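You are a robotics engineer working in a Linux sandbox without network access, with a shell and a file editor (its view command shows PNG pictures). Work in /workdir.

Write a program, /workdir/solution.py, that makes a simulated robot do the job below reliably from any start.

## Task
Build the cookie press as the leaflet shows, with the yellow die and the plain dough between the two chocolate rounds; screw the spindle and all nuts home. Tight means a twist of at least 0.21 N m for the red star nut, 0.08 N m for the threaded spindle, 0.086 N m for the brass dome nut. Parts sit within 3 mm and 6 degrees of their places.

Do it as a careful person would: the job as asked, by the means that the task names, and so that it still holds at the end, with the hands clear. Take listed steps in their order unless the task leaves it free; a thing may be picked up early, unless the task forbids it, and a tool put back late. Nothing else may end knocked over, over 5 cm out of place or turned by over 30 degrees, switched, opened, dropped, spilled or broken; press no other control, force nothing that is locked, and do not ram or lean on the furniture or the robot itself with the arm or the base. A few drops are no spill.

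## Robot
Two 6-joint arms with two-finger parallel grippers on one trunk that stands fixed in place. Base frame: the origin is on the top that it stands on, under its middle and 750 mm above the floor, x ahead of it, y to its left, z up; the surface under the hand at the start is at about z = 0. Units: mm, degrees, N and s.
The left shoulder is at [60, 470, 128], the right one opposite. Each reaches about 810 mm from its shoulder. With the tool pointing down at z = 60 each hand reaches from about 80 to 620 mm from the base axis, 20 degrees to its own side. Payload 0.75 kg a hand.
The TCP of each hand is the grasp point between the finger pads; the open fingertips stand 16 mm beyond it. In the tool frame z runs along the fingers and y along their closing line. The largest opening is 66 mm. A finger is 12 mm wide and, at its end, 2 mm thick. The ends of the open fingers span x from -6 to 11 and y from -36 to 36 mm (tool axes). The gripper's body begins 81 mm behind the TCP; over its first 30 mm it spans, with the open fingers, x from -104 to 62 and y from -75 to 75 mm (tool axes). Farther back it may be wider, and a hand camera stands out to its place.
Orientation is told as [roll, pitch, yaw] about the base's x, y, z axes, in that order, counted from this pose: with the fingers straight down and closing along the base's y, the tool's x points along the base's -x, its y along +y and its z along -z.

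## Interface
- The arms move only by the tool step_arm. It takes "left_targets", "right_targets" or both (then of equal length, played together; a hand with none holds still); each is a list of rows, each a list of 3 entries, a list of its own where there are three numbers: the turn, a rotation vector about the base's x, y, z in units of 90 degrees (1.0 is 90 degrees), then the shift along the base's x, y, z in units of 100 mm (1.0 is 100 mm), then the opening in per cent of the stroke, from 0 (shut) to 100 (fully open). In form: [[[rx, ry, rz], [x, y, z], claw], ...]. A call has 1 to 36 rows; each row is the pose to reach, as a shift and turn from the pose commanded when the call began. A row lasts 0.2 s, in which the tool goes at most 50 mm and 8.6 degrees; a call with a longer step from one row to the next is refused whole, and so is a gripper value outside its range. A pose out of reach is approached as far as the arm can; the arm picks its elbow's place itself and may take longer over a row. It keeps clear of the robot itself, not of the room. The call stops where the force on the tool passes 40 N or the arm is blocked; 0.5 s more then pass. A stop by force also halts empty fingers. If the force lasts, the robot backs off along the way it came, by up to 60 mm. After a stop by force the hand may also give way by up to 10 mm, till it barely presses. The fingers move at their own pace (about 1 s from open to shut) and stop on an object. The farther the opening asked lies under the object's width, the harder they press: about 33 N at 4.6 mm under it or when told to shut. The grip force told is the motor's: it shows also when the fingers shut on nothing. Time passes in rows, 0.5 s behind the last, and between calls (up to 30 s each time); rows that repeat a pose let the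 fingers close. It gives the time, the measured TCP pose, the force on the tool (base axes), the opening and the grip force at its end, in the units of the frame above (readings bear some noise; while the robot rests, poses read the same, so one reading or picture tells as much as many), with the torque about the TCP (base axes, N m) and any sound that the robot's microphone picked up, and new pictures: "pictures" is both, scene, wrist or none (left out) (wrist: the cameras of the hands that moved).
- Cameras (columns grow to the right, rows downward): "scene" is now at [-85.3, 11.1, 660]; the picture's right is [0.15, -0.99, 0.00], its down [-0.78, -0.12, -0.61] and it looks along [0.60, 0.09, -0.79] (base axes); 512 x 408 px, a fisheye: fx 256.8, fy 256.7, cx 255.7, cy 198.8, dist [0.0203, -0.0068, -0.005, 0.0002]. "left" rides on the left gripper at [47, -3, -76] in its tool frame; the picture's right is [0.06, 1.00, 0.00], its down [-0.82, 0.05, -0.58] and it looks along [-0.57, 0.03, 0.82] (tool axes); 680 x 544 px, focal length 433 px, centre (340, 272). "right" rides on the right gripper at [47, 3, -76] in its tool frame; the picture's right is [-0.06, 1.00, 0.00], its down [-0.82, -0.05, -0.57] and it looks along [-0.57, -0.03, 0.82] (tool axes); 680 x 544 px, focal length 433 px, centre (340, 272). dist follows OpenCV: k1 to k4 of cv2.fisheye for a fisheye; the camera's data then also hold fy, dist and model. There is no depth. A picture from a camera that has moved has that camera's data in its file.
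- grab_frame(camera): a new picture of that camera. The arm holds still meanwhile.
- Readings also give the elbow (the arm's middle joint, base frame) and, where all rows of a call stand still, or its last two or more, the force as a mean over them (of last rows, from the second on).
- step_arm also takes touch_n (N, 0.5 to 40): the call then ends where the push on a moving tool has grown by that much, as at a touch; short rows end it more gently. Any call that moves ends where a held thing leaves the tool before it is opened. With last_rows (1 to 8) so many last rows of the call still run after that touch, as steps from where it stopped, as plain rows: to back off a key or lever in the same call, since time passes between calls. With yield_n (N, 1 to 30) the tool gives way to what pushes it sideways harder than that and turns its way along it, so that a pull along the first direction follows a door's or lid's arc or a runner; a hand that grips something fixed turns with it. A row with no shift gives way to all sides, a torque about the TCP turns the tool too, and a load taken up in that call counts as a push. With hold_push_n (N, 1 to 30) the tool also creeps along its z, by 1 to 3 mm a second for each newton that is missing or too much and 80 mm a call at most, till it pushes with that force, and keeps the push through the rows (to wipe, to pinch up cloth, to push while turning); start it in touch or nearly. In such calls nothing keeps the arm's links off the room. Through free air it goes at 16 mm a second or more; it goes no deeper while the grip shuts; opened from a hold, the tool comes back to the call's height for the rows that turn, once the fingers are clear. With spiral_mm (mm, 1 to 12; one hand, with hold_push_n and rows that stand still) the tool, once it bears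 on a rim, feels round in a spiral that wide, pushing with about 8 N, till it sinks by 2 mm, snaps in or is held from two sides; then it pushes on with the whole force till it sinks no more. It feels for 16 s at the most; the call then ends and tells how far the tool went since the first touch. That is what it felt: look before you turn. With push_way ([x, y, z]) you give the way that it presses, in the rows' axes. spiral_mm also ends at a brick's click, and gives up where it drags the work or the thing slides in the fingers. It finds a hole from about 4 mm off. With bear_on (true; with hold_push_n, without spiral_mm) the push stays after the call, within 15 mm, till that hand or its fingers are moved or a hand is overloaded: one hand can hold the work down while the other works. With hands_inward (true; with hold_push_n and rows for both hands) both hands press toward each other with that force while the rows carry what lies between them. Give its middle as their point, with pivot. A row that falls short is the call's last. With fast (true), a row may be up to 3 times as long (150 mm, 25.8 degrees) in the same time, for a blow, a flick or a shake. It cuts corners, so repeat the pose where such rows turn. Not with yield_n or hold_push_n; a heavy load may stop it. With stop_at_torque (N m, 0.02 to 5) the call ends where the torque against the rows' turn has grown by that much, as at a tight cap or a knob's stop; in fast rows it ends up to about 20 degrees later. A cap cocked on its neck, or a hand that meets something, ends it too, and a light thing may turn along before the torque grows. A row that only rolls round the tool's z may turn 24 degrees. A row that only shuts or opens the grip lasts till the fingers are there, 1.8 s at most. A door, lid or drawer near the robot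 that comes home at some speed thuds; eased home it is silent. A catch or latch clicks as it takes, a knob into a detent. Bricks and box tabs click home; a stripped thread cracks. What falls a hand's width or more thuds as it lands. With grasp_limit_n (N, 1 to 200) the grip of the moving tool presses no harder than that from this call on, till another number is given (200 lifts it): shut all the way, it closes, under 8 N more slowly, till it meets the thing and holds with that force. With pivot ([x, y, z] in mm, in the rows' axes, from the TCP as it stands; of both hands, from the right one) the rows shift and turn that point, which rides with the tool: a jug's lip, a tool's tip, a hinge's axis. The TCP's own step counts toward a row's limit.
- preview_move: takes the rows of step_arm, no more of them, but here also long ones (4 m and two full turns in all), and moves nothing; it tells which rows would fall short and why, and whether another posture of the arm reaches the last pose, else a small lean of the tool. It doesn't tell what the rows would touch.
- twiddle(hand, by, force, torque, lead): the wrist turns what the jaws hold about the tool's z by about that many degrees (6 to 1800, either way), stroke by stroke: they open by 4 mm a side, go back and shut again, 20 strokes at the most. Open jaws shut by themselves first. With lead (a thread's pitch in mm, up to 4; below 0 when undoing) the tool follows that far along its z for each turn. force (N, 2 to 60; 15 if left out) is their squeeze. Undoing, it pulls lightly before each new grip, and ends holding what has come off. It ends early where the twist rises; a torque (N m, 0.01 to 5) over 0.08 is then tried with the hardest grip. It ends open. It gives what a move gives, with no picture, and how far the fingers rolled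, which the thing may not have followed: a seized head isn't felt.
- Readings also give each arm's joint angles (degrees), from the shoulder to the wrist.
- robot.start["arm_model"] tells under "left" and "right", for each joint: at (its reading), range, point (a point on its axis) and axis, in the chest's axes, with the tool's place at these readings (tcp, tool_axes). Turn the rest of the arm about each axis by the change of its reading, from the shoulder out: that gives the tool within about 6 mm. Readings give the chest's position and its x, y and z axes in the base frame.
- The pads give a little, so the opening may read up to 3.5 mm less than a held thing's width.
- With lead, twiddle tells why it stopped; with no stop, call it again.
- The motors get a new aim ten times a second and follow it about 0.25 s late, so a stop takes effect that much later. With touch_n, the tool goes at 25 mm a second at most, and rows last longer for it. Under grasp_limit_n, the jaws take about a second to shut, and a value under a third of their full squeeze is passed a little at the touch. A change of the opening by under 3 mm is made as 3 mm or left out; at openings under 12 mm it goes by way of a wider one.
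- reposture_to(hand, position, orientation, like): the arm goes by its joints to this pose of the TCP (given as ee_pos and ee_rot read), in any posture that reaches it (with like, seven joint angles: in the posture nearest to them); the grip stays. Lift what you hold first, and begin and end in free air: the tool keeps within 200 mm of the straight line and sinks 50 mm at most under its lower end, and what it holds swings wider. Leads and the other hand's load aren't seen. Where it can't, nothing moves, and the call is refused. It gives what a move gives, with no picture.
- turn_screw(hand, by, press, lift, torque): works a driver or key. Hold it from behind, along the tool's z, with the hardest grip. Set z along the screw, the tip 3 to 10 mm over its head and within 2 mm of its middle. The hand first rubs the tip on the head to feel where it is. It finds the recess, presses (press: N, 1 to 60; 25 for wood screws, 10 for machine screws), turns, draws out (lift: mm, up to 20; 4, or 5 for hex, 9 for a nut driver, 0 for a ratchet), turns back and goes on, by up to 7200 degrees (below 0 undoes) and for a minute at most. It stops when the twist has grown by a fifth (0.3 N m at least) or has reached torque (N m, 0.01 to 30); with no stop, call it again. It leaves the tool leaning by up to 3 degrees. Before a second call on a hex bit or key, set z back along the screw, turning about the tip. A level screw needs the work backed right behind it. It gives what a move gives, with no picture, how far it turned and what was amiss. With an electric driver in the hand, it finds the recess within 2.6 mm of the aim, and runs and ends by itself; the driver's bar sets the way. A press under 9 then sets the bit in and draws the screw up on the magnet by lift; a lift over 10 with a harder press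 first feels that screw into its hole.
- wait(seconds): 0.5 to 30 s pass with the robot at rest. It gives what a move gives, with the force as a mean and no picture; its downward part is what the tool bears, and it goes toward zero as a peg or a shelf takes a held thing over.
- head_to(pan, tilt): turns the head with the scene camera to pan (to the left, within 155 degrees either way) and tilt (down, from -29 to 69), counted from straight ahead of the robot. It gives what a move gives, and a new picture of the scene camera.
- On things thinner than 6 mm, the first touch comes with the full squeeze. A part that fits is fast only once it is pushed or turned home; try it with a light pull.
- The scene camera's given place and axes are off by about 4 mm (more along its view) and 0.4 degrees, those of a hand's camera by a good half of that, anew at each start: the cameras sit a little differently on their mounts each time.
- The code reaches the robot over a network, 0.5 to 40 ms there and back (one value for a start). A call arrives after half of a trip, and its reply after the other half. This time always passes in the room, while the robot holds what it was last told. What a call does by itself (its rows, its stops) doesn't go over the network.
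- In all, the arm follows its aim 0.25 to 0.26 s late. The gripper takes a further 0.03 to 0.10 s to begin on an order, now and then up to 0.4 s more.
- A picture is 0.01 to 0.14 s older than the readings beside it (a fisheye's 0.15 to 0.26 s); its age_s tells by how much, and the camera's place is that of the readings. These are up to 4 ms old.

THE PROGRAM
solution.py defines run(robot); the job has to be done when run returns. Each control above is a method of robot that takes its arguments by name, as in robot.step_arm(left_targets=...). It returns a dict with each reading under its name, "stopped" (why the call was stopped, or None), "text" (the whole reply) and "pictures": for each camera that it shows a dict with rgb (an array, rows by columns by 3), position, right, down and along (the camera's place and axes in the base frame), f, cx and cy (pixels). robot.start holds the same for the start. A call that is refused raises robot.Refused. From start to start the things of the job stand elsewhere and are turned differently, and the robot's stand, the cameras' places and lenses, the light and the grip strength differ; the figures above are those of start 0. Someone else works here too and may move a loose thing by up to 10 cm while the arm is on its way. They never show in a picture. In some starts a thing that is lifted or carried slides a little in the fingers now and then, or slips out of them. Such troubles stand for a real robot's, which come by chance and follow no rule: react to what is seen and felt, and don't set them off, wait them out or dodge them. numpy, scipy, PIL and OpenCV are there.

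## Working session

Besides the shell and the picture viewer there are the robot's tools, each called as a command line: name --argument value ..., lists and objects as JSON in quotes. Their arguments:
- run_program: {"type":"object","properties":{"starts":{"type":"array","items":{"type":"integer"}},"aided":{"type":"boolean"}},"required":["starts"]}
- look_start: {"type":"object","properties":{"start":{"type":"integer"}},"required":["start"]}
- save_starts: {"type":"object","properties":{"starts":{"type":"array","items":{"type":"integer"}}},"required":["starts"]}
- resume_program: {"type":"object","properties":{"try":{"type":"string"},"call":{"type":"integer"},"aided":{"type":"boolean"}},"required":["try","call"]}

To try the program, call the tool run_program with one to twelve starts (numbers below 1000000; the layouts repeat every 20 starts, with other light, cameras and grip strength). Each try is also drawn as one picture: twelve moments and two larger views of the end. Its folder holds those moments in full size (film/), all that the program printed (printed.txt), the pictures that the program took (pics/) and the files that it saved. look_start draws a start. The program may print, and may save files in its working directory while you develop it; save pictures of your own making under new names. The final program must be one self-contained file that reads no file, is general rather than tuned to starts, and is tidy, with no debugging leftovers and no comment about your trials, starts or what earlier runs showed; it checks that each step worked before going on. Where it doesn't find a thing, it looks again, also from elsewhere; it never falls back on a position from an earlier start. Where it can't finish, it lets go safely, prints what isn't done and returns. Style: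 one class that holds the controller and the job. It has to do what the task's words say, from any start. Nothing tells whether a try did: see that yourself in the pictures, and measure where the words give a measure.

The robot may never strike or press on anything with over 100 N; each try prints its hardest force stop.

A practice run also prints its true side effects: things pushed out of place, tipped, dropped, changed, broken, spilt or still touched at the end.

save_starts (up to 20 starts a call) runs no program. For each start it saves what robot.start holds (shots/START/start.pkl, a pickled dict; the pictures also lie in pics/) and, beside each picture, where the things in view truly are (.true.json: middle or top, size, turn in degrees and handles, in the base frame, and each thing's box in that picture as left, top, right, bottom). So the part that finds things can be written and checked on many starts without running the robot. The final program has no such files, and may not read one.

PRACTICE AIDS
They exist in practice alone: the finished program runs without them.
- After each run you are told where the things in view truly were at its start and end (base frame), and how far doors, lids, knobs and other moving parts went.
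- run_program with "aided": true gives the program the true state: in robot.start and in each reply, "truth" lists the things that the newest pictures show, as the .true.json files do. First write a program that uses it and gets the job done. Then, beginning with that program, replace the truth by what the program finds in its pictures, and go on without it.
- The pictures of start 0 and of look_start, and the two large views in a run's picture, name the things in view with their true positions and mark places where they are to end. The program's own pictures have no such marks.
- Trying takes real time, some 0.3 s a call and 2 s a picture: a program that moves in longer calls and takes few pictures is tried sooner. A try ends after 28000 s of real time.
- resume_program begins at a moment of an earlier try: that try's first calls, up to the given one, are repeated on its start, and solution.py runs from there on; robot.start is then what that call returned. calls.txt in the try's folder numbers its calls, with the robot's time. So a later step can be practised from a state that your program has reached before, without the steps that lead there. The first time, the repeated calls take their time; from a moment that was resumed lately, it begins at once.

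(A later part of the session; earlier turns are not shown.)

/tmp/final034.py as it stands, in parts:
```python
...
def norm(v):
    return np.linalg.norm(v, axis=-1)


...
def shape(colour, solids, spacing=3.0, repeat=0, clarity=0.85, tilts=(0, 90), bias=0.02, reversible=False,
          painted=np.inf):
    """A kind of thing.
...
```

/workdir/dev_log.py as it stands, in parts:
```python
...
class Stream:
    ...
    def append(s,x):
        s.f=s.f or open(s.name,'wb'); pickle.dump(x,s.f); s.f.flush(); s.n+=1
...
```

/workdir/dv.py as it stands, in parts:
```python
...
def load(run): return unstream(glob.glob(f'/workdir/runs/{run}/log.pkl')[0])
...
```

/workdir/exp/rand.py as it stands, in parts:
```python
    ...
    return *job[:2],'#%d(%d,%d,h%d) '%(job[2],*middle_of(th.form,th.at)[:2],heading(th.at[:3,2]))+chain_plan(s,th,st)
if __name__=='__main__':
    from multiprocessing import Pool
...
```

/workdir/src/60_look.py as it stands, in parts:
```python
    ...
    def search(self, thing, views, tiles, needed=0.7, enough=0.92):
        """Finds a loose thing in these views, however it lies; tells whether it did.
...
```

run_program --starts '[101,105,110,111,113,114,116,117,118,119]'

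```text
start 101: the program ran to its end; ended at 2129 s after 1650 calls; force stops 0; side effects: none; picture: runs/034_start101/film.png
truly, at the start (base frame, mm): cookie press base middle [418.0, 47.0, 101.0], turned -101.0 degrees; drip dish middle [317.0, -117.0, 18.0], turned -90.0 degrees; cradle plate middle [307.0, 366.0, 15.0], turned 85.0 degrees; brass die cup middle [468.0, -196.0, 25.0], turned 168.0 degrees; yellow flower die middle [317.0, -261.0, 15.0], turned -90.0 degrees; clear press barrel middle [473.0, -117.0, 50.0], turned -90.0 degrees; chocolate dough round middle [395.0, -189.0, 21.0], turned -90.0 degrees; plain dough round middle [376.0, -258.0, 21.0], turned 110.0 degrees; chocolate dough round middle [395.0, -333.0, 21.0], turned -90.0 degrees; white piston middle [473.0, -261.0, 23.0], turned -90.0 degrees; spacer tube middle [480.0, 400.0, 65.0], turned -90.0 degrees; spacer tube middle [480.0, 345.0, 65.0], turned -90.0 degrees; press bridge middle [393.0, 342.0, 20.0], turned -90.0 degrees; black hand grip middle [419.0, 484.0, 6.0], turned 83.0 degrees; red star nut middle [329.0, 219.0, 19.0], turned 54.0 degrees; red star nut middle [442.0, 365.0, 19.0], turned -87.0 degrees
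truly, at the end (base frame, mm): cookie press base middle [173.0, 44.0, 101.0], turned -2.0 degrees; cradle plate middle [173.0, 44.0, 57.0], turned 178.0 degrees; brass die cup middle [172.0, 44.0, 67.0], turned 150.0 degrees; yellow flower die middle [172.0, 45.0, 69.0], turned -123.0 degrees; clear press barrel middle [172.0, 43.0, 114.0], turned -52.0 degrees; chocolate dough round middle [172.0, 44.0, 129.0], turned -57.0 degrees; plain dough round middle [172.0, 43.0, 107.0], turned 154.0 degrees; chocolate dough round middle [172.0, 44.0, 85.0], turned -49.0 degrees; white piston middle [173.0, 43.0, 153.0], turned -44.0 degrees; spacer tube middle [110.0, 46.0, 117.0], turned -148.0 degrees; press bridge middle [173.0, 44.0, 182.0], turned -2.0 degrees; black hand grip middle [174.0, 43.0, 238.0], turned -49.0 degrees; red star nut middle [109.0, 47.0, 194.0], turned 23.0 degrees; red star nut middle [237.0, 42.0, 194.0], turned -136.0 degrees; threaded spindle middle [173.0, 44.0, 211.0], turned -139.0 degrees; brass dome nut middle [173.0, 44.0, 255.0], turned -171.0 degrees
The cookie press is built.

start 105: the program ran to its end; ended at 2588 s after 1917 calls; force stops 0; side effects: none; picture: runs/034_start105/film.png
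truly, at the start (base frame, mm): cookie press base middle [395.0, 142.0, 101.0], turned -91.0 degrees; drip dish middle [238.0, 9.0, 18.0], turned 180.0 degrees; cradle plate middle [242.0, 525.0, 14.0], turned 127.0 degrees; brass die cup middle [345.0, -17.0, 25.0], turned -90.0 degrees; yellow flower die middle [267.0, -161.0, 15.0], turned -90.0 degrees; clear press barrel middle [423.0, -17.0, 50.0], turned -90.0 degrees; chocolate dough round middle [345.0, -89.0, 21.0], turned -90.0 degrees; plain dough round middle [360.0, -152.0, 21.0], turned 89.0 degrees; chocolate dough round middle [354.0, -221.0, 21.0], turned 83.0 degrees; white piston middle [426.0, -112.0, 23.0], turned -83.0 degrees; spacer tube middle [430.0, 500.0, 65.0], turned -90.0 degrees; spacer tube middle [430.0, 445.0, 65.0], turned -90.0 degrees; press bridge middle [343.0, 442.0, 20.0], turned -90.0 degrees; black hand grip middle [420.0, 317.0, 16.0], turned -90.0 degrees; red star nut middle [258.0, 333.0, 19.0], turned -173.0 degrees; red star nut middle [320.0, 329.0, 19.0], turned 132.0 degrees
truly, at the end (base frame, mm): cookie press base middle [171.0, 51.0, 101.0], turned 44.0 degrees; drip dish middle [170.0, 52.0, 22.0], turned 145.0 degrees; cradle plate middle [171.0, 50.0, 57.0], turned -136.0 degrees; brass die cup middle [171.0, 51.0, 67.0], turned -151.0 degrees; clear press barrel middle [170.0, 51.0, 114.0], turned -63.0 degrees; plain dough round middle [169.0, 52.0, 107.0], turned 117.0 degrees; white piston middle [170.0, 50.0, 153.0], turned -54.0 degrees; spacer tube middle [124.0, 6.0, 117.0], turned -167.0 degrees; spacer tube middle [217.0, 95.0, 117.0], turned -156.0 degrees; press bridge middle [171.0, 51.0, 182.0], turned -136.0 degrees; black hand grip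 middle [171.0, 50.0, 238.0], turned -166.0 degrees; red star nut middle [124.0, 7.0, 194.0], turned 137.0 degrees; red star nut middle [217.0, 95.0, 194.0], turned 118.0 degrees; threaded spindle middle [171.0, 51.0, 211.0], turned 171.0 degrees; brass dome nut middle [171.0, 51.0, 255.0], turned 166.0 degrees; green tea towel middle [289.0, -409.0, 21.0], its own corners [[374.0, -512.0, 7.0], [255.0, -427.0, 1.0], [187.0, -326.0, 35.0], [401.0, -447.0, 18.0]], 19% lying open
The cookie press is built.

start 110: the program ran to its end; ended at 2411 s after 1818 calls; force stops 0; side effects: none; picture: runs/034_start110/film.png
truly, at the start (base frame, mm): cookie press base middle [268.0, 108.0, 101.0], turned -159.0 degrees; drip dish middle [261.0, -77.0, 18.0], turned -91.0 degrees; cradle plate middle [260.0, 395.0, 15.0], turned -91.0 degrees; brass die cup middle [339.0, -78.0, 25.0], turned -91.0 degrees; yellow flower die middle [258.0, -221.0, 15.0], turned -91.0 degrees; clear press barrel middle [417.0, -80.0, 50.0], turned -91.0 degrees; chocolate dough round middle [337.0, -150.0, 21.0], turned -91.0 degrees; plain dough round middle [336.0, -222.0, 21.0], turned -91.0 degrees; chocolate dough round middle [335.0, -294.0, 21.0], turned -91.0 degrees; white piston middle [396.0, -209.0, 23.0], turned 53.0 degrees; spacer tube middle [426.0, 450.0, 65.0], turned -91.0 degrees; spacer tube middle [425.0, 395.0, 65.0], turned -91.0 degrees; press bridge middle [338.0, 393.0, 20.0], turned -91.0 degrees; black hand grip middle [413.0, 267.0, 16.0], turned -91.0 degrees; red star nut middle [328.0, 523.0, 9.0], turned 147.0 degrees; red star nut middle [436.0, 496.0, 9.0], turned -17.0 degrees
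truly, at the end (base frame, mm): cookie press base middle [163.0, 49.0, 101.0], turned -156.0 degrees; cradle plate middle [164.0, 49.0, 57.0], turned -156.0 degrees; brass die cup middle [163.0, 49.0, 67.0], turned -84.0 degrees; clear press barrel middle [163.0, 49.0, 114.0], turned -79.0 degrees; spacer tube middle [105.0, 22.0, 117.0], turned -143.0 degrees; press bridge middle [163.0, 48.0, 182.0], turned -156.0 degrees; black hand grip middle [163.0, 48.0, 238.0], turned -167.0 degrees; red star nut middle [105.0, 22.0, 194.0], turned 28.0 degrees; red star nut middle [222.0, 75.0, 194.0], turned -19.0 degrees; threaded spindle middle [163.0, 48.0, 211.0], turned 137.0 degrees; brass dome nut middle [163.0, 48.0, 255.0], turned -65.0 degrees; green tea towel middle [288.0, -459.0, 21.0], its own corners [[374.0, -562.0, 7.0], [255.0, -477.0, 1.0], [186.0, -376.0, 35.0], [401.0, -497.0, 18.0]], 19% lying open; blue bar die middle [257.0, -293.0, 15.0], turned -91.0 degrees; press parts board middle [339.0, 356.0, 17.0], turned -91.0 degrees; green pastry board middle [337.0, -186.0, 5.0], turned -91.0 degrees; red star die middle [260.0, -149.0, 15.0], turned -91.0 degrees
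The cookie press is built.

start 111: the program ran to its end; ended at 2030 s after 1576 calls; force stops 0; side effects: none; picture: runs/034_start111/film.png
truly, at the start (base frame, mm): cookie press base middle [277.0, -17.0, 101.0], turned -12.0 degrees; drip dish middle [247.0, -149.0, 18.0], turned 93.0 degrees; cradle plate middle [251.0, 371.0, 15.0], turned 90.0 degrees; brass die cup middle [332.0, -171.0, 25.0], turned -89.0 degrees; yellow flower die middle [257.0, -317.0, 15.0], turned -89.0 degrees; clear press barrel middle [410.0, -169.0, 50.0], turned -89.0 degrees; chocolate dough round middle [327.0, -258.0, 21.0], turned 3.0 degrees; plain dough round middle [335.0, -315.0, 21.0], turned -89.0 degrees; chocolate dough round middle [337.0, -387.0, 21.0], turned -89.0 degrees; white piston middle [413.0, -313.0, 23.0], turned -89.0 degrees; spacer tube middle [424.0, 367.0, 65.0], turned -90.0 degrees; spacer tube middle [424.0, 312.0, 65.0], turned -90.0 degrees; press bridge middle [337.0, 309.0, 20.0], turned -90.0 degrees; black hand grip middle [415.0, 184.0, 16.0], turned -90.0 degrees; red star nut middle [255.0, 179.0, 19.0], turned -90.0 degrees; red star nut middle [349.0, 175.0, 19.0], turned -2.0 degrees
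truly, at the end (base frame, mm): cookie press base middle [173.0, 53.0, 101.0], turned -31.0 degrees; cradle plate middle [173.0, 53.0, 57.0], turned 149.0 degrees; brass die cup middle [174.0, 54.0, 67.0], turned -14.0 degrees; yellow flower die middle [173.0, 54.0, 69.0], turned -49.0 degrees; clear press barrel middle [173.0, 54.0, 114.0], turned -20.0 degrees; chocolate dough round middle [172.0, 54.0, 129.0], turned 37.0 degrees; plain dough round middle [172.0, 53.0, 107.0], turned -45.0 degrees; chocolate dough round middle [173.0, 54.0, 85.0], turned -20.0 degrees; white piston middle [173.0, 53.0, 153.0], turned -41.0 degrees; spacer tube middle [228.0, 20.0, 117.0], turned -138.0 degrees; spacer tube middle [118.0, 87.0, 117.0], turned -149.0 degrees; press bridge middle [173.0, 53.0, 182.0], turned -31.0 degrees; black hand grip middle [173.0, 52.0, 238.0], turned -121.0 degrees; red star nut middle [228.0, 20.0, 194.0], turned -146.0 degrees; red star nut middle [118.0, 86.0, 194.0], turned -78.0 degrees; threaded spindle middle [173.0, 53.0, 211.0], turned -18.0 degrees
The cookie press is built.

start 113: the program ran to its end; ended at 2198 s after 1675 calls; force stops 0; side effects: none; picture: runs/034_start113/film.png
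truly, at the start (base frame, mm): cookie press base middle [389.0, 161.0, 101.0], turned -88.0 degrees; drip dish middle [288.0, 3.0, 18.0], turned 4.0 degrees; cradle plate middle [315.0, 442.0, 15.0], turned -90.0 degrees; brass die cup middle [472.0, 5.0, 25.0], turned -94.0 degrees; yellow flower die middle [314.0, -167.0, 15.0], turned -89.0 degrees; clear press barrel middle [472.0, -82.0, 50.0], turned 12.0 degrees; chocolate dough round middle [391.0, -94.0, 21.0], turned -89.0 degrees; plain dough round middle [395.0, -150.0, 21.0], turned -6.0 degrees; chocolate dough round middle [393.0, -238.0, 21.0], turned -89.0 degrees; white piston middle [392.0, 6.0, 23.0], turned 113.0 degrees; spacer tube middle [480.0, 500.0, 65.0], turned -90.0 degrees; spacer tube middle [480.0, 445.0, 65.0], turned -90.0 degrees; press bridge middle [393.0, 442.0, 20.0], turned -90.0 degrees; black hand grip middle [470.0, 317.0, 16.0], turned -90.0 degrees; red star nut middle [299.0, 290.0, 19.0], turned 7.0 degrees; red star nut middle [390.0, 330.0, 19.0], turned 12.0 degrees
truly, at the end (base frame, mm): cookie press base middle [153.0, 52.0, 101.0], turned 178.0 degrees; cradle plate middle [153.0, 53.0, 57.0], turned -2.0 degrees; brass die cup middle [152.0, 51.0, 67.0], turned -106.0 degrees; yellow flower die middle [153.0, 51.0, 69.0], turned -2.0 degrees; clear press barrel middle [153.0, 52.0, 114.0], turned 37.0 degrees; chocolate dough round middle [155.0, 51.0, 129.0], turned -52.0 degrees; plain dough round middle [153.0, 52.0, 107.0], turned 22.0 degrees; chocolate dough round middle [152.0, 52.0, 85.0], turned -48.0 degrees; white piston middle [154.0, 52.0, 153.0], turned 94.0 degrees; spacer tube middle [89.0, 54.0, 117.0], turned 179.0 degrees; press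 bridge middle [154.0, 52.0, 182.0], turned -2.0 degrees; black hand grip middle [153.0, 52.0, 238.0], turned -136.0 degrees; red star nut middle [89.0, 54.0, 194.0], turned -50.0 degrees; red star nut middle [217.0, 51.0, 194.0], turned -42.0 degrees; threaded spindle middle [154.0, 52.0, 211.0], turned 76.0 degrees; brass dome nut middle [154.0, 52.0, 255.0], turned -92.0 degrees
The cookie press is built.

start 114: the program ran to its end; ended at 2123 s after 1615 calls; force stops 0; side effects: none; picture: runs/034_start114/film.png
truly, at the start (base frame, mm): cookie press base middle [263.0, -20.0, 101.0], turned -169.0 degrees; drip dish middle [261.0, -168.0, 18.0], turned -90.0 degrees; cradle plate middle [249.0, 306.0, 15.0], turned 104.0 degrees; brass die cup middle [339.0, -168.0, 25.0], turned -90.0 degrees; yellow flower die middle [260.0, -312.0, 15.0], turned -90.0 degrees; clear press barrel middle [414.0, -215.0, 50.0], turned 41.0 degrees; chocolate dough round middle [328.0, -238.0, 21.0], turned -53.0 degrees; plain dough round middle [338.0, -312.0, 21.0], turned -90.0 degrees; chocolate dough round middle [322.0, -378.0, 21.0], turned -154.0 degrees; white piston middle [460.0, -374.0, 20.0], turned 48.0 degrees; spacer tube middle [430.0, 350.0, 65.0], turned -90.0 degrees; spacer tube middle [430.0, 295.0, 65.0], turned -90.0 degrees; press bridge middle [343.0, 292.0, 20.0], turned -90.0 degrees; black hand grip middle [396.0, 155.0, 16.0], turned 32.0 degrees; red star nut middle [260.0, 163.0, 19.0], turned -90.0 degrees; red star nut middle [311.0, 157.0, 19.0], turned -86.0 degrees
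truly, at the end (base frame, mm): cookie press base middle [163.0, 52.0, 101.0], turned 153.0 degrees; cradle plate middle [163.0, 52.0, 57.0], turned 153.0 degrees; brass die cup middle [163.0, 52.0, 67.0], turned -27.0 degrees; yellow flower die middle [163.0, 51.0, 69.0], turned -23.0 degrees; clear press barrel middle [163.0, 52.0, 114.0], turned 134.0 degrees; plain dough round middle [164.0, 54.0, 107.0], turned -44.0 degrees; chocolate dough round middle [162.0, 51.0, 129.0], turned -86.0 degrees; white piston middle [164.0, 52.0, 153.0], turned 110.0 degrees; spacer tube middle [220.0, 23.0, 117.0], turned -143.0 degrees; spacer tube middle [106.0, 81.0, 117.0], turned -155.0 degrees; press bridge middle [164.0, 51.0, 182.0], turned -27.0 degrees; black hand grip middle [164.0, 51.0, 238.0], turned 0.0 degrees; red star nut middle [220.0, 23.0, 194.0], turned -141.0 degrees; red star nut middle [106.0, 81.0, 194.0], turned 176.0 degrees; threaded spindle middle [164.0, 51.0, 211.0], turned -10.0 degrees; brass dome nut middle [164.0, 51.0, 255.0], turned 114.0 degrees
The cookie press is built.

start 116: the program ran to its end; ended at 2380 s after 1759 calls; force stops 0; side effects: none; picture: runs/034_start116/film.png
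truly, at the start (base frame, mm): cookie press base middle [347.0, 104.0, 101.0], turned 177.0 degrees; drip dish middle [317.0, -67.0, 18.0], turned -90.0 degrees; cradle plate middle [305.0, 392.0, 15.0], turned -93.0 degrees; brass die cup middle [395.0, -67.0, 25.0], turned -90.0 degrees; yellow flower die middle [317.0, -211.0, 15.0], turned -90.0 degrees; clear press barrel middle [473.0, -67.0, 50.0], turned -90.0 degrees; chocolate dough round middle [395.0, -139.0, 21.0], turned -90.0 degrees; plain dough round middle [395.0, -211.0, 21.0], turned -90.0 degrees; chocolate dough round middle [395.0, -283.0, 21.0], turned -90.0 degrees; white piston middle [491.0, -178.0, 23.0], turned 34.0 degrees; spacer tube middle [473.0, 441.0, 65.0], turned -93.0 degrees; spacer tube middle [470.0, 386.0, 65.0], turned -93.0 degrees; press bridge middle [383.0, 388.0, 20.0], turned -93.0 degrees; black hand grip middle [454.0, 259.0, 16.0], turned -93.0 degrees; red star nut middle [296.0, 241.0, 19.0], turned -31.0 degrees; red star nut middle [356.0, 260.0, 19.0], turned -93.0 degrees
truly, at the end (base frame, mm): cookie press base middle [159.0, 55.0, 101.0], turned -147.0 degrees; cradle plate middle [159.0, 56.0, 57.0], turned 32.0 degrees; brass die cup middle [160.0, 56.0, 67.0], turned -69.0 degrees; clear press barrel middle [160.0, 56.0, 114.0], turned -78.0 degrees; white piston middle [160.0, 56.0, 153.0], turned 87.0 degrees; spacer tube middle [105.0, 20.0, 117.0], turned -154.0 degrees; press bridge middle [159.0, 55.0, 182.0], turned -148.0 degrees; black hand grip middle [159.0, 55.0, 238.0], turned -157.0 degrees; red star nut middle [105.0, 21.0, 194.0], turned -105.0 degrees; red star nut middle [213.0, 90.0, 194.0], turned -144.0 degrees; threaded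 spindle middle [159.0, 55.0, 211.0], turned 170.0 degrees; brass dome nut middle [159.0, 55.0, 255.0], turned -106.0 degrees; green tea towel middle [338.0, -459.0, 21.0], its own corners [[424.0, -562.0, 7.0], [305.0, -477.0, 1.0], [236.0, -376.0, 35.0], [451.0, -497.0, 18.0]], 19% lying open; blue bar die middle [317.0, -283.0, 15.0], turned -90.0 degrees; press parts board middle [383.0, 351.0, 17.0], turned -93.0 degrees; red star die middle [317.0, -139.0, 15.0], turned -90.0 degrees
The cookie press is built.

start 117: the program ran to its end; ended at 2087 s after 1633 calls; force stops 0; side effects: none; picture: runs/034_start117/film.png
truly, at the start (base frame, mm): cookie press base middle [380.0, 30.0, 101.0], turned 18.0 degrees; drip dish middle [317.0, -117.0, 18.0], turned -90.0 degrees; cradle plate middle [302.0, 352.0, 15.0], turned -90.0 degrees; brass die cup middle [395.0, -117.0, 25.0], turned -90.0 degrees; yellow flower die middle [317.0, -261.0, 15.0], turned -90.0 degrees; clear press barrel middle [467.0, -137.0, 50.0], turned 15.0 degrees; chocolate dough round middle [395.0, -189.0, 21.0], turned -90.0 degrees; plain dough round middle [395.0, -261.0, 21.0], turned -90.0 degrees; chocolate dough round middle [395.0, -333.0, 21.0], turned -90.0 degrees; white piston middle [469.0, -241.0, 23.0], turned 126.0 degrees; spacer tube middle [467.0, 410.0, 65.0], turned -90.0 degrees; spacer tube middle [467.0, 355.0, 65.0], turned -90.0 degrees; press bridge middle [371.0, 332.0, 20.0], turned 95.0 degrees; black hand grip middle [443.0, 208.0, 16.0], turned -17.0 degrees; red star nut middle [297.0, 223.0, 19.0], turned -90.0 degrees; red star nut middle [359.0, 223.0, 19.0], turned -90.0 degrees
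truly, at the end (base frame, mm): cookie press base middle [167.0, 70.0, 101.0], turned -11.0 degrees; cradle plate middle [168.0, 70.0, 57.0], turned -11.0 degrees; brass die cup middle [167.0, 70.0, 67.0], turned -101.0 degrees; clear press barrel middle [167.0, 71.0, 114.0], turned 48.0 degrees; spacer tube middle [230.0, 58.0, 117.0], turned -141.0 degrees; spacer tube middle [104.0, 82.0, 117.0], turned -150.0 degrees; press bridge middle [167.0, 70.0, 182.0], turned 169.0 degrees; black hand grip middle [168.0, 70.0, 238.0], turned -54.0 degrees; red star nut middle [104.0, 82.0, 194.0], turned -163.0 degrees; red star nut middle [230.0, 58.0, 194.0], turned -146.0 degrees; threaded spindle middle [167.0, 70.0, 211.0], turned -14.0 degrees; brass dome nut middle [167.0, 70.0, 255.0], turned -66.0 degrees; blue bar die middle [317.0, -333.0, 15.0], turned -90.0 degrees; green tea towel middle [339.0, -509.0, 21.0], its own corners [[424.0, -612.0, 7.0], [305.0, -527.0, 1.0], [237.0, -426.0, 35.0], [451.0, -547.0, 18.0]], 19% lying open; press parts board middle [385.0, 314.0, 17.0], turned -90.0 degrees; red star die middle [317.0, -189.0, 15.0], turned -90.0 degrees
The cookie press is built.

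start 118: the program ran to its end; ended at 2171 s after 1687 calls; force stops 0; side effects: none; picture: runs/034_start118/film.png
truly, at the start (base frame, mm): cookie press base middle [283.0, 69.0, 101.0], turned 173.0 degrees; drip dish middle [263.0, -119.0, 18.0], turned -91.0 degrees; cradle plate middle [265.0, 342.0, 15.0], turned -90.0 degrees; brass die cup middle [341.0, -120.0, 25.0], turned -91.0 degrees; yellow flower die middle [261.0, -263.0, 15.0], turned -91.0 degrees; clear press barrel middle [423.0, -139.0, 50.0], turned -90.0 degrees; chocolate dough round middle [340.0, -192.0, 21.0], turned -91.0 degrees; plain dough round middle [339.0, -264.0, 21.0], turned -91.0 degrees; chocolate dough round middle [338.0, -336.0, 21.0], turned -91.0 degrees; white piston middle [416.0, -322.0, 23.0], turned -55.0 degrees; spacer tube middle [430.0, 400.0, 65.0], turned -90.0 degrees; spacer tube middle [430.0, 345.0, 65.0], turned -90.0 degrees; press bridge middle [343.0, 342.0, 20.0], turned -90.0 degrees; black hand grip middle [255.0, 203.0, 16.0], turned 100.0 degrees; red star nut middle [340.0, 476.0, 9.0], turned -94.0 degrees; red star nut middle [322.0, 213.0, 19.0], turned -90.0 degrees
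truly, at the end (base frame, mm): cookie press base middle [160.0, 58.0, 101.0], turned -151.0 degrees; cradle plate middle [160.0, 58.0, 57.0], turned -151.0 degrees; brass die cup middle [160.0, 57.0, 67.0], turned -67.0 degrees; clear press barrel middle [159.0, 57.0, 114.0], turned -74.0 degrees; white piston middle [159.0, 57.0, 153.0], turned 2.0 degrees; spacer tube middle [104.0, 26.0, 117.0], turned -159.0 degrees; spacer tube middle [216.0, 88.0, 117.0], turned -139.0 degrees; press bridge middle [159.0, 58.0, 182.0], turned -151.0 degrees; black hand grip middle [159.0, 57.0, 238.0], turned 64.0 degrees; red star nut middle [104.0, 27.0, 194.0], turned 145.0 degrees; red star nut middle [216.0, 89.0, 194.0], turned -135.0 degrees; threaded spindle middle [159.0, 58.0, 211.0], turned 77.0 degrees; brass dome nut middle [159.0, 58.0, 255.0], turned -147.0 degrees; blue bar die middle [260.0, -335.0, 15.0], turned -91.0 degrees; green tea towel middle [289.0, -509.0, 21.0], its own corners [[374.0, -612.0, 7.0], [255.0, -527.0, 1.0], [187.0, -426.0, 35.0], [401.0, -547.0, 18.0]], 19% lying open; press parts board middle [346.0, 305.0, 17.0], turned -90.0 degrees
The cookie press is built.

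start 119: the program ran to its end; ended at 2332 s after 1761 calls; force stops 0; side effects: none; picture: runs/034_start119/film.png
truly, at the start (base frame, mm): cookie press base middle [361.0, 47.0, 101.0], turned -90.0 degrees; drip dish middle [293.0, -96.0, 18.0], turned -77.0 degrees; cradle plate middle [315.0, 342.0, 15.0], turned -90.0 degrees; brass die cup middle [399.0, -98.0, 25.0], turned -92.0 degrees; yellow flower die middle [317.0, -261.0, 15.0], turned -90.0 degrees; clear press barrel middle [482.0, -184.0, 50.0], turned 13.0 degrees; chocolate dough round middle [376.0, -188.0, 21.0], turned 108.0 degrees; plain dough round middle [395.0, -261.0, 21.0], turned -90.0 degrees; chocolate dough round middle [395.0, -333.0, 21.0], turned -90.0 degrees; white piston middle [504.0, -278.0, 23.0], turned 135.0 degrees; spacer tube middle [480.0, 400.0, 65.0], turned -90.0 degrees; spacer tube middle [480.0, 345.0, 65.0], turned -90.0 degrees; press bridge middle [393.0, 342.0, 20.0], turned -90.0 degrees; black hand grip middle [302.0, 199.0, 16.0], turned -107.0 degrees; red star nut middle [438.0, 335.0, 19.0], turned 82.0 degrees; red star nut middle [478.0, 197.0, 19.0], turned 24.0 degrees
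truly, at the end (base frame, mm): cookie press base middle [157.0, 52.0, 101.0], turned -35.0 degrees; cradle plate middle [157.0, 53.0, 57.0], turned -35.0 degrees; brass die cup middle [157.0, 52.0, 67.0], turned -24.0 degrees; yellow flower die middle [157.0, 52.0, 69.0], turned -36.0 degrees; clear press barrel middle [156.0, 52.0, 114.0], turned 93.0 degrees; chocolate dough round middle [156.0, 51.0, 85.0], turned 137.0 degrees; plain dough round middle [156.0, 52.0, 107.0], turned -46.0 degrees; chocolate dough round middle [157.0, 51.0, 129.0], turned -25.0 degrees; white piston middle [156.0, 51.0, 153.0], turned -176.0 degrees; spacer tube middle [105.0, 89.0, 117.0], turned -154.0 degrees; spacer tube middle [209.0, 15.0, 117.0], turned -136.0 degrees; press bridge middle [157.0, 52.0, 182.0], turned -35.0 degrees; black hand grip middle [157.0, 51.0, 238.0], turned -174.0 degrees; red star nut middle [105.0, 89.0, 194.0], turned -22.0 degrees; red star nut middle [209.0, 16.0, 194.0], turned -82.0 degrees; threaded spindle middle [157.0, 52.0, 211.0], turned 127.0 degrees
The cookie press is built.
```

```bash
cd /workdir; cmp solution.py /tmp/final034.py && echo same; ls runs/034_start105 runs/034_start105/film; ls runs/034_start105/pics | wc -l; ls runs/034_start105/pics | tail -6; head -3 runs/034_start105/calls.txt | cut -c1-300; tail -12 runs/034_start105/calls.txt | cut -c1-300; grep -i -E "left the tool|stopp|thud|crack|refus" runs/034_*/calls.txt | cut -c1-220
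```

```text
same
runs/034_start105:
calls.txt
film
film.png
pics
printed.txt
solution.py

runs/034_start105/film:
00_0s.png
01_51s.png
02_143s.png
03_262s.png
04_406s.png
05_622s.png
06_954s.png
07_1178s.png
08_1458s.png
09_1793s.png
10_2203s.png
11_2588s.png
474
925_left.json
925_left.png
927_left.json
927_left.png
929_left.json
929_left.png
1 1.6 s step_arm
2 4.0 s step_arm
3 4.7 s step_arm
1906 2570.4 s step_arm
1907 2571.1 s step_arm
1908 2571.9 s step_arm
1909 2572.6 s step_arm
1910 2573.4 s step_arm
1911 2574.1 s step_arm
1912 2575.3 s step_arm
1913 2576.7 s step_arm
1914 2577.4 s step_arm
1915 2581.4 s step_arm
1916 2582.6 s step_arm
1917 2587.8 s step_arm
```

```bash
cd /workdir && cat runs/034_start105/pics/929_left.json | tr -d ' \n' | cut -c1-500; echo; cat > /tmp/q.py <<'E'
import glob,json,re,cv2,numpy as np
def pics(s):
    P=[]
    for f in glob.glob(f'runs/034_start{s}/pics/*.json'):
        m=re.search(r'(\d+)_(left|right)\.json',f)
        if m: P.append((int(m[1]),m[2],json.load(open(f)),f[:-4]+'png'))
    return sorted(P,key=lambda p:p[:2])
S=(101,105,110,111,113,114,116,117,118,119)
def thumb(p,w,crop=None,label=''):
    im=cv2.imread(p[3])
    if crop: im=im[crop]
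    im=cv2.resize(im[::-1,::-1],(w,int(w*im.shape[0]/im.shape[1])),interpolation=cv2.INTER_AREA)
    for c,t in(((0,0,0),3),((0,255,255),1)): cv2.putText(im,label+str(p[0])+p[1][0],(2,11),0,.38,c,t,cv2.LINE_AA)
    return im
def grips(P):
    return [i for i in range(1,len(P)) if P[i][0]>38 and P[i][0]-P[i-1][0]==2 and P[i][1]==P[i-1][1] and 14<np.linalg.norm(d:=np.subtract(P[i][2]['position'],P[i-1][2]['position']))<30 and d@P[i][2]['along']>9 and (i+1==len(P) or P[i+1][0]-P[i][0]>3) and not (P[i][2]['position'][0]<290 and P[i-1][0]-P[i-2][0]==2 and np.linalg.norm(np.subtract(P[i-1][2]['position'],P[i-2][2]['position']))<20)]
if __name__=='__main__':
    rows=[]
    for s in S:
        P=pics(s);G=grips(P)
        print(s,len(P),len(G),[(P[a][0],b-a) for a,b in zip(G,G[1:]+[len(P)]) if b-a>9])
        rows.append([thumb(P[i],72,np.s_[0:400,140:540]) for i in G])
    n=max(map(len,rows))
    cv2.imwrite('v/a.png',np.vstack([np.hstack(r+[r[0]*0]*(n-len(r))) for r in rows]))
E
cp /tmp/q.py exp/final_pics.py; python /tmp/q.py
```

```text
{"position":[167.5,98.3,311.3],"right":[0.6635,0.7459,-0.0578],"down":[0.6284,-0.5138,0.5841],"along":[0.406,-0.4239,-0.8096],"f":433.4,"cx":340.0,"cy":272.0,"age_s":0.105}

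101 199 18 [(53, 15), (211, 15), (624, 16)]
105 236 23 [(141, 21), (589, 16)]
110 237 23 [(289, 18), (446, 16), (538, 16), (1083, 10)]
111 192 19 [(278, 16)]
113 200 17 [(111, 15), (342, 16), (483, 16), (573, 18)]
114 194 19 [(569, 16), (867, 10)]
116 214 20 [(181, 11), (294, 16), (443, 16), (582, 16)]
117 192 19 [(159, 16)]
118 200 20 [(95, 15), (633, 10)]
119 212 20 [(182, 10), (240, 11), (654, 14), (971, 11), (1506, 11)]
```

View /workdir/v/a.png

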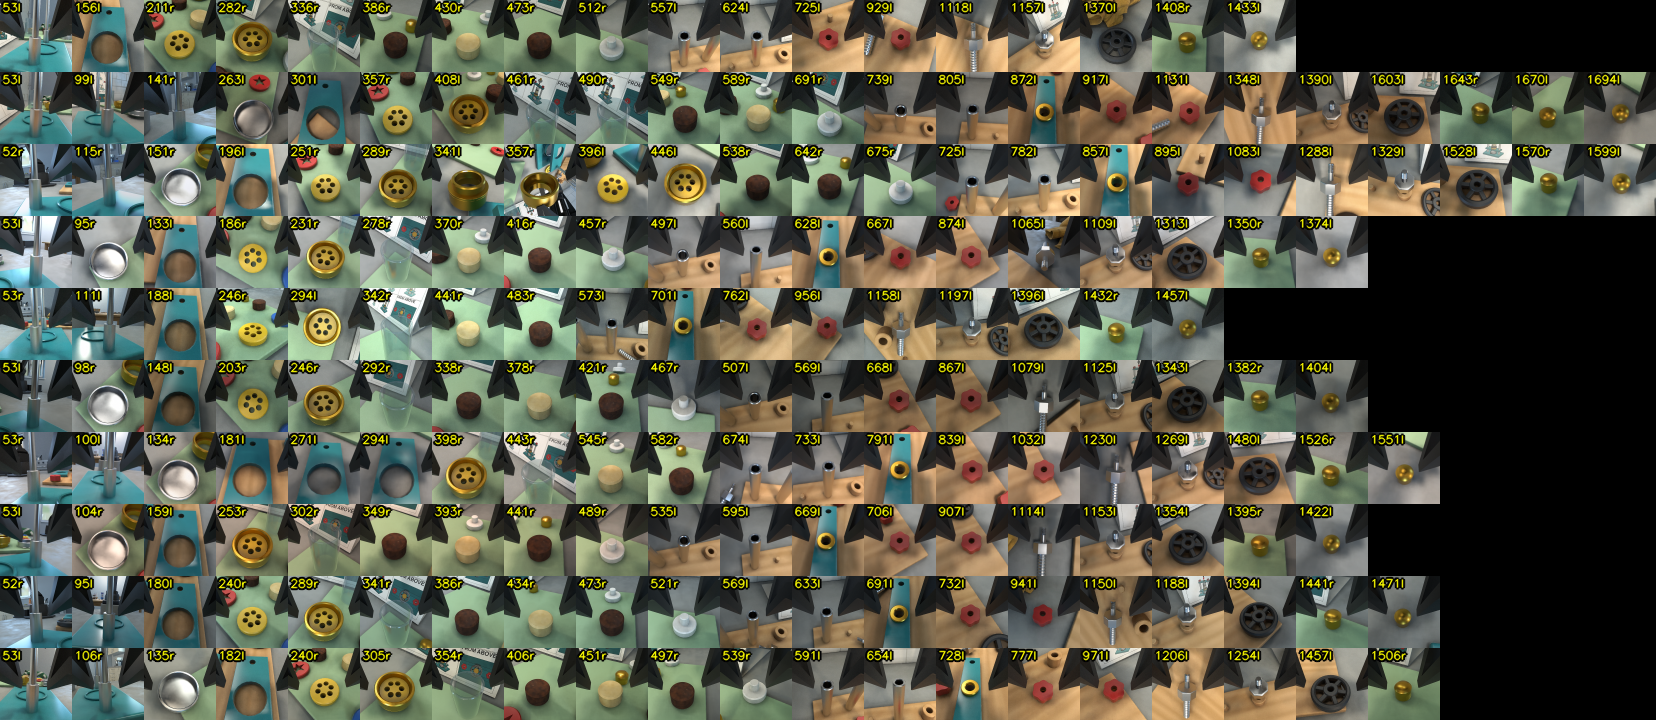

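```bash
cd /workdir && cat > /tmp/q2.py <<'E'
import sys;sys.path.insert(0,'exp')
from final_pics import *
def sheet(specs,out,w=136,cols=12):
    rows=[]
    for s,a,b in specs:
        T=[thumb(p,w,label='%d:'%s) for p in pics(s) if a<=p[0]<=b]
        T+=[T[0]*0]*(-len(T)%cols)
        rows+=[np.hstack(T[i:i+cols]) for i in range(0,len(T),cols)]
    cv2.imwrite(out,np.vstack(rows))
if __name__=='__main__':
    sheet([(105,141,263),(105,459,500),(105,1641,1705),(110,287,345),(116,179,310)],'v/a.png')
    sheet([(113,573,701),(119,182,305),(119,654,728),(119,971,1206),(119,1506,1900),(110,1083,1288),(114,867,1079),(118,633,691)],'v/b.png')
E
python /tmp/q2.py
```

```text
(no output)
```

View /workdir/v/a.png

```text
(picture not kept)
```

View /workdir/v/b.png

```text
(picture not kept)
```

```bash
cd /workdir && cat > /tmp/q3.py <<'E'
import sys;sys.path.insert(0,'exp')
from final_pics import *
B={101:(173,44),105:(171,51),110:(163,49),111:(173,53),113:(153,52),114:(163,52),116:(159,55),117:(167,70),118:(160,58),119:(157,52)}
CR={101:156,105:301,110:196,111:133,113:188,114:148,116:181,117:159,118:180,119:182}
BA={101:336,105:461,110:500,111:278,113:342,114:292,116:443,117:302,118:341,119:354}
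SP={101:557,105:739,110:725,111:497,113:573,114:507,116:674,117:535,118:569,119:591}
def proj(p,c):
    j=p[2];d=np.subtract(c,j['position']);z=d@j['along']
    return np.array([j['cx']+j['f']*(d@j['right'])/z,j['cy']+j['f']*(d@j['down'])/z]),z,-d[2]/np.linalg.norm(d)
def crop(p,c,mm,s,W=170):
    q,z,_=proj(p,c);k=W/(mm*p[2]['f']/z)
    im=cv2.warpAffine(cv2.imread(p[3]),np.c_[-k*np.eye(2),W/2+k*q],(W,W),flags=cv2.INTER_AREA)
    cv2.putText(im,'%d:%d'%(s,p[0]),(2,11),0,.38,(0,255,255),1,cv2.LINE_AA);return im
rows=[]
for s in S:
    P=pics(s);r=[]
    for h,mm,lo,hi,n,sign in((20,150,CR[s]-9,CR[s]-3,1,1),(70,140,BA[s]-16,BA[s]-3,1,-1),(115,230,SP[s]-9,SP[s]+175,2,1),(215,200,P[-1][0],9999,1,1)):
        c=(*B[s],h)
        C=[(sign*e,i) for i,p in enumerate(P) if lo<=p[0]<=hi for q,z,e in [proj(p,c)] if z>135 and 150<q[0]<530 and 60<q[1]<400]
        T=[crop(P[i],c,mm,s) for _,i in sorted(C)[:n]];r+=T+[np.zeros((170,170,3),'u1')]*(n-len(T))
    rows.append(np.hstack(r))
cv2.imwrite('v/a.png',np.hstack([np.vstack(rows[:5]),np.vstack(rows[5:])]))
E
python /tmp/q3.py; cmp solution.py runs/034_start119/solution.py && echo "solution.py is the tested file"
```

```text
solution.py is the tested file
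```

View /workdir/v/a.png

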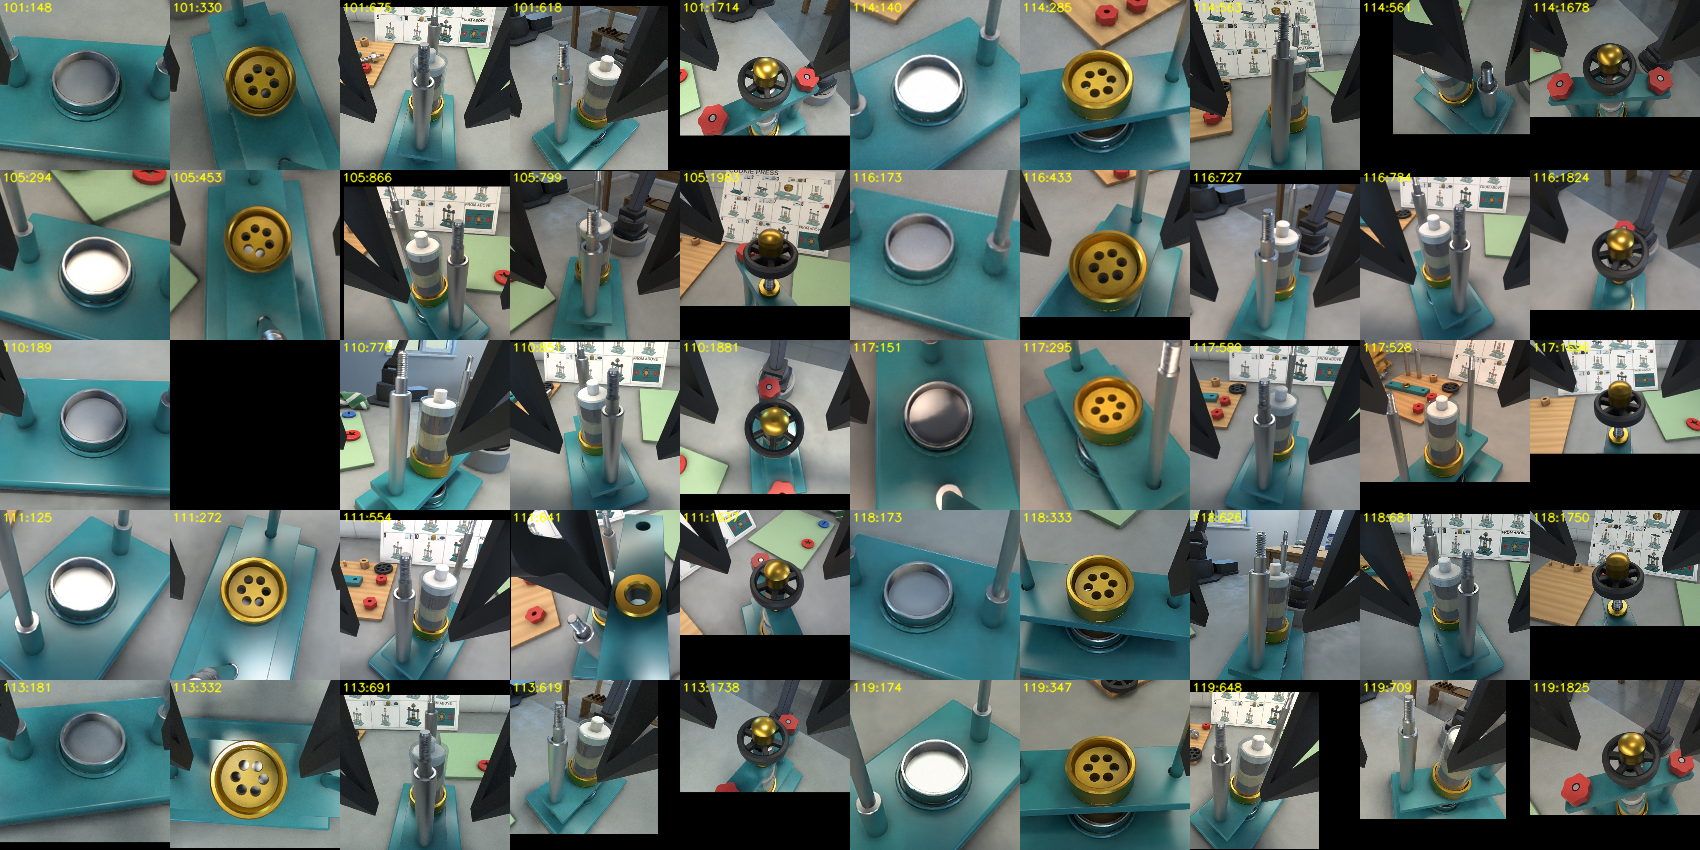

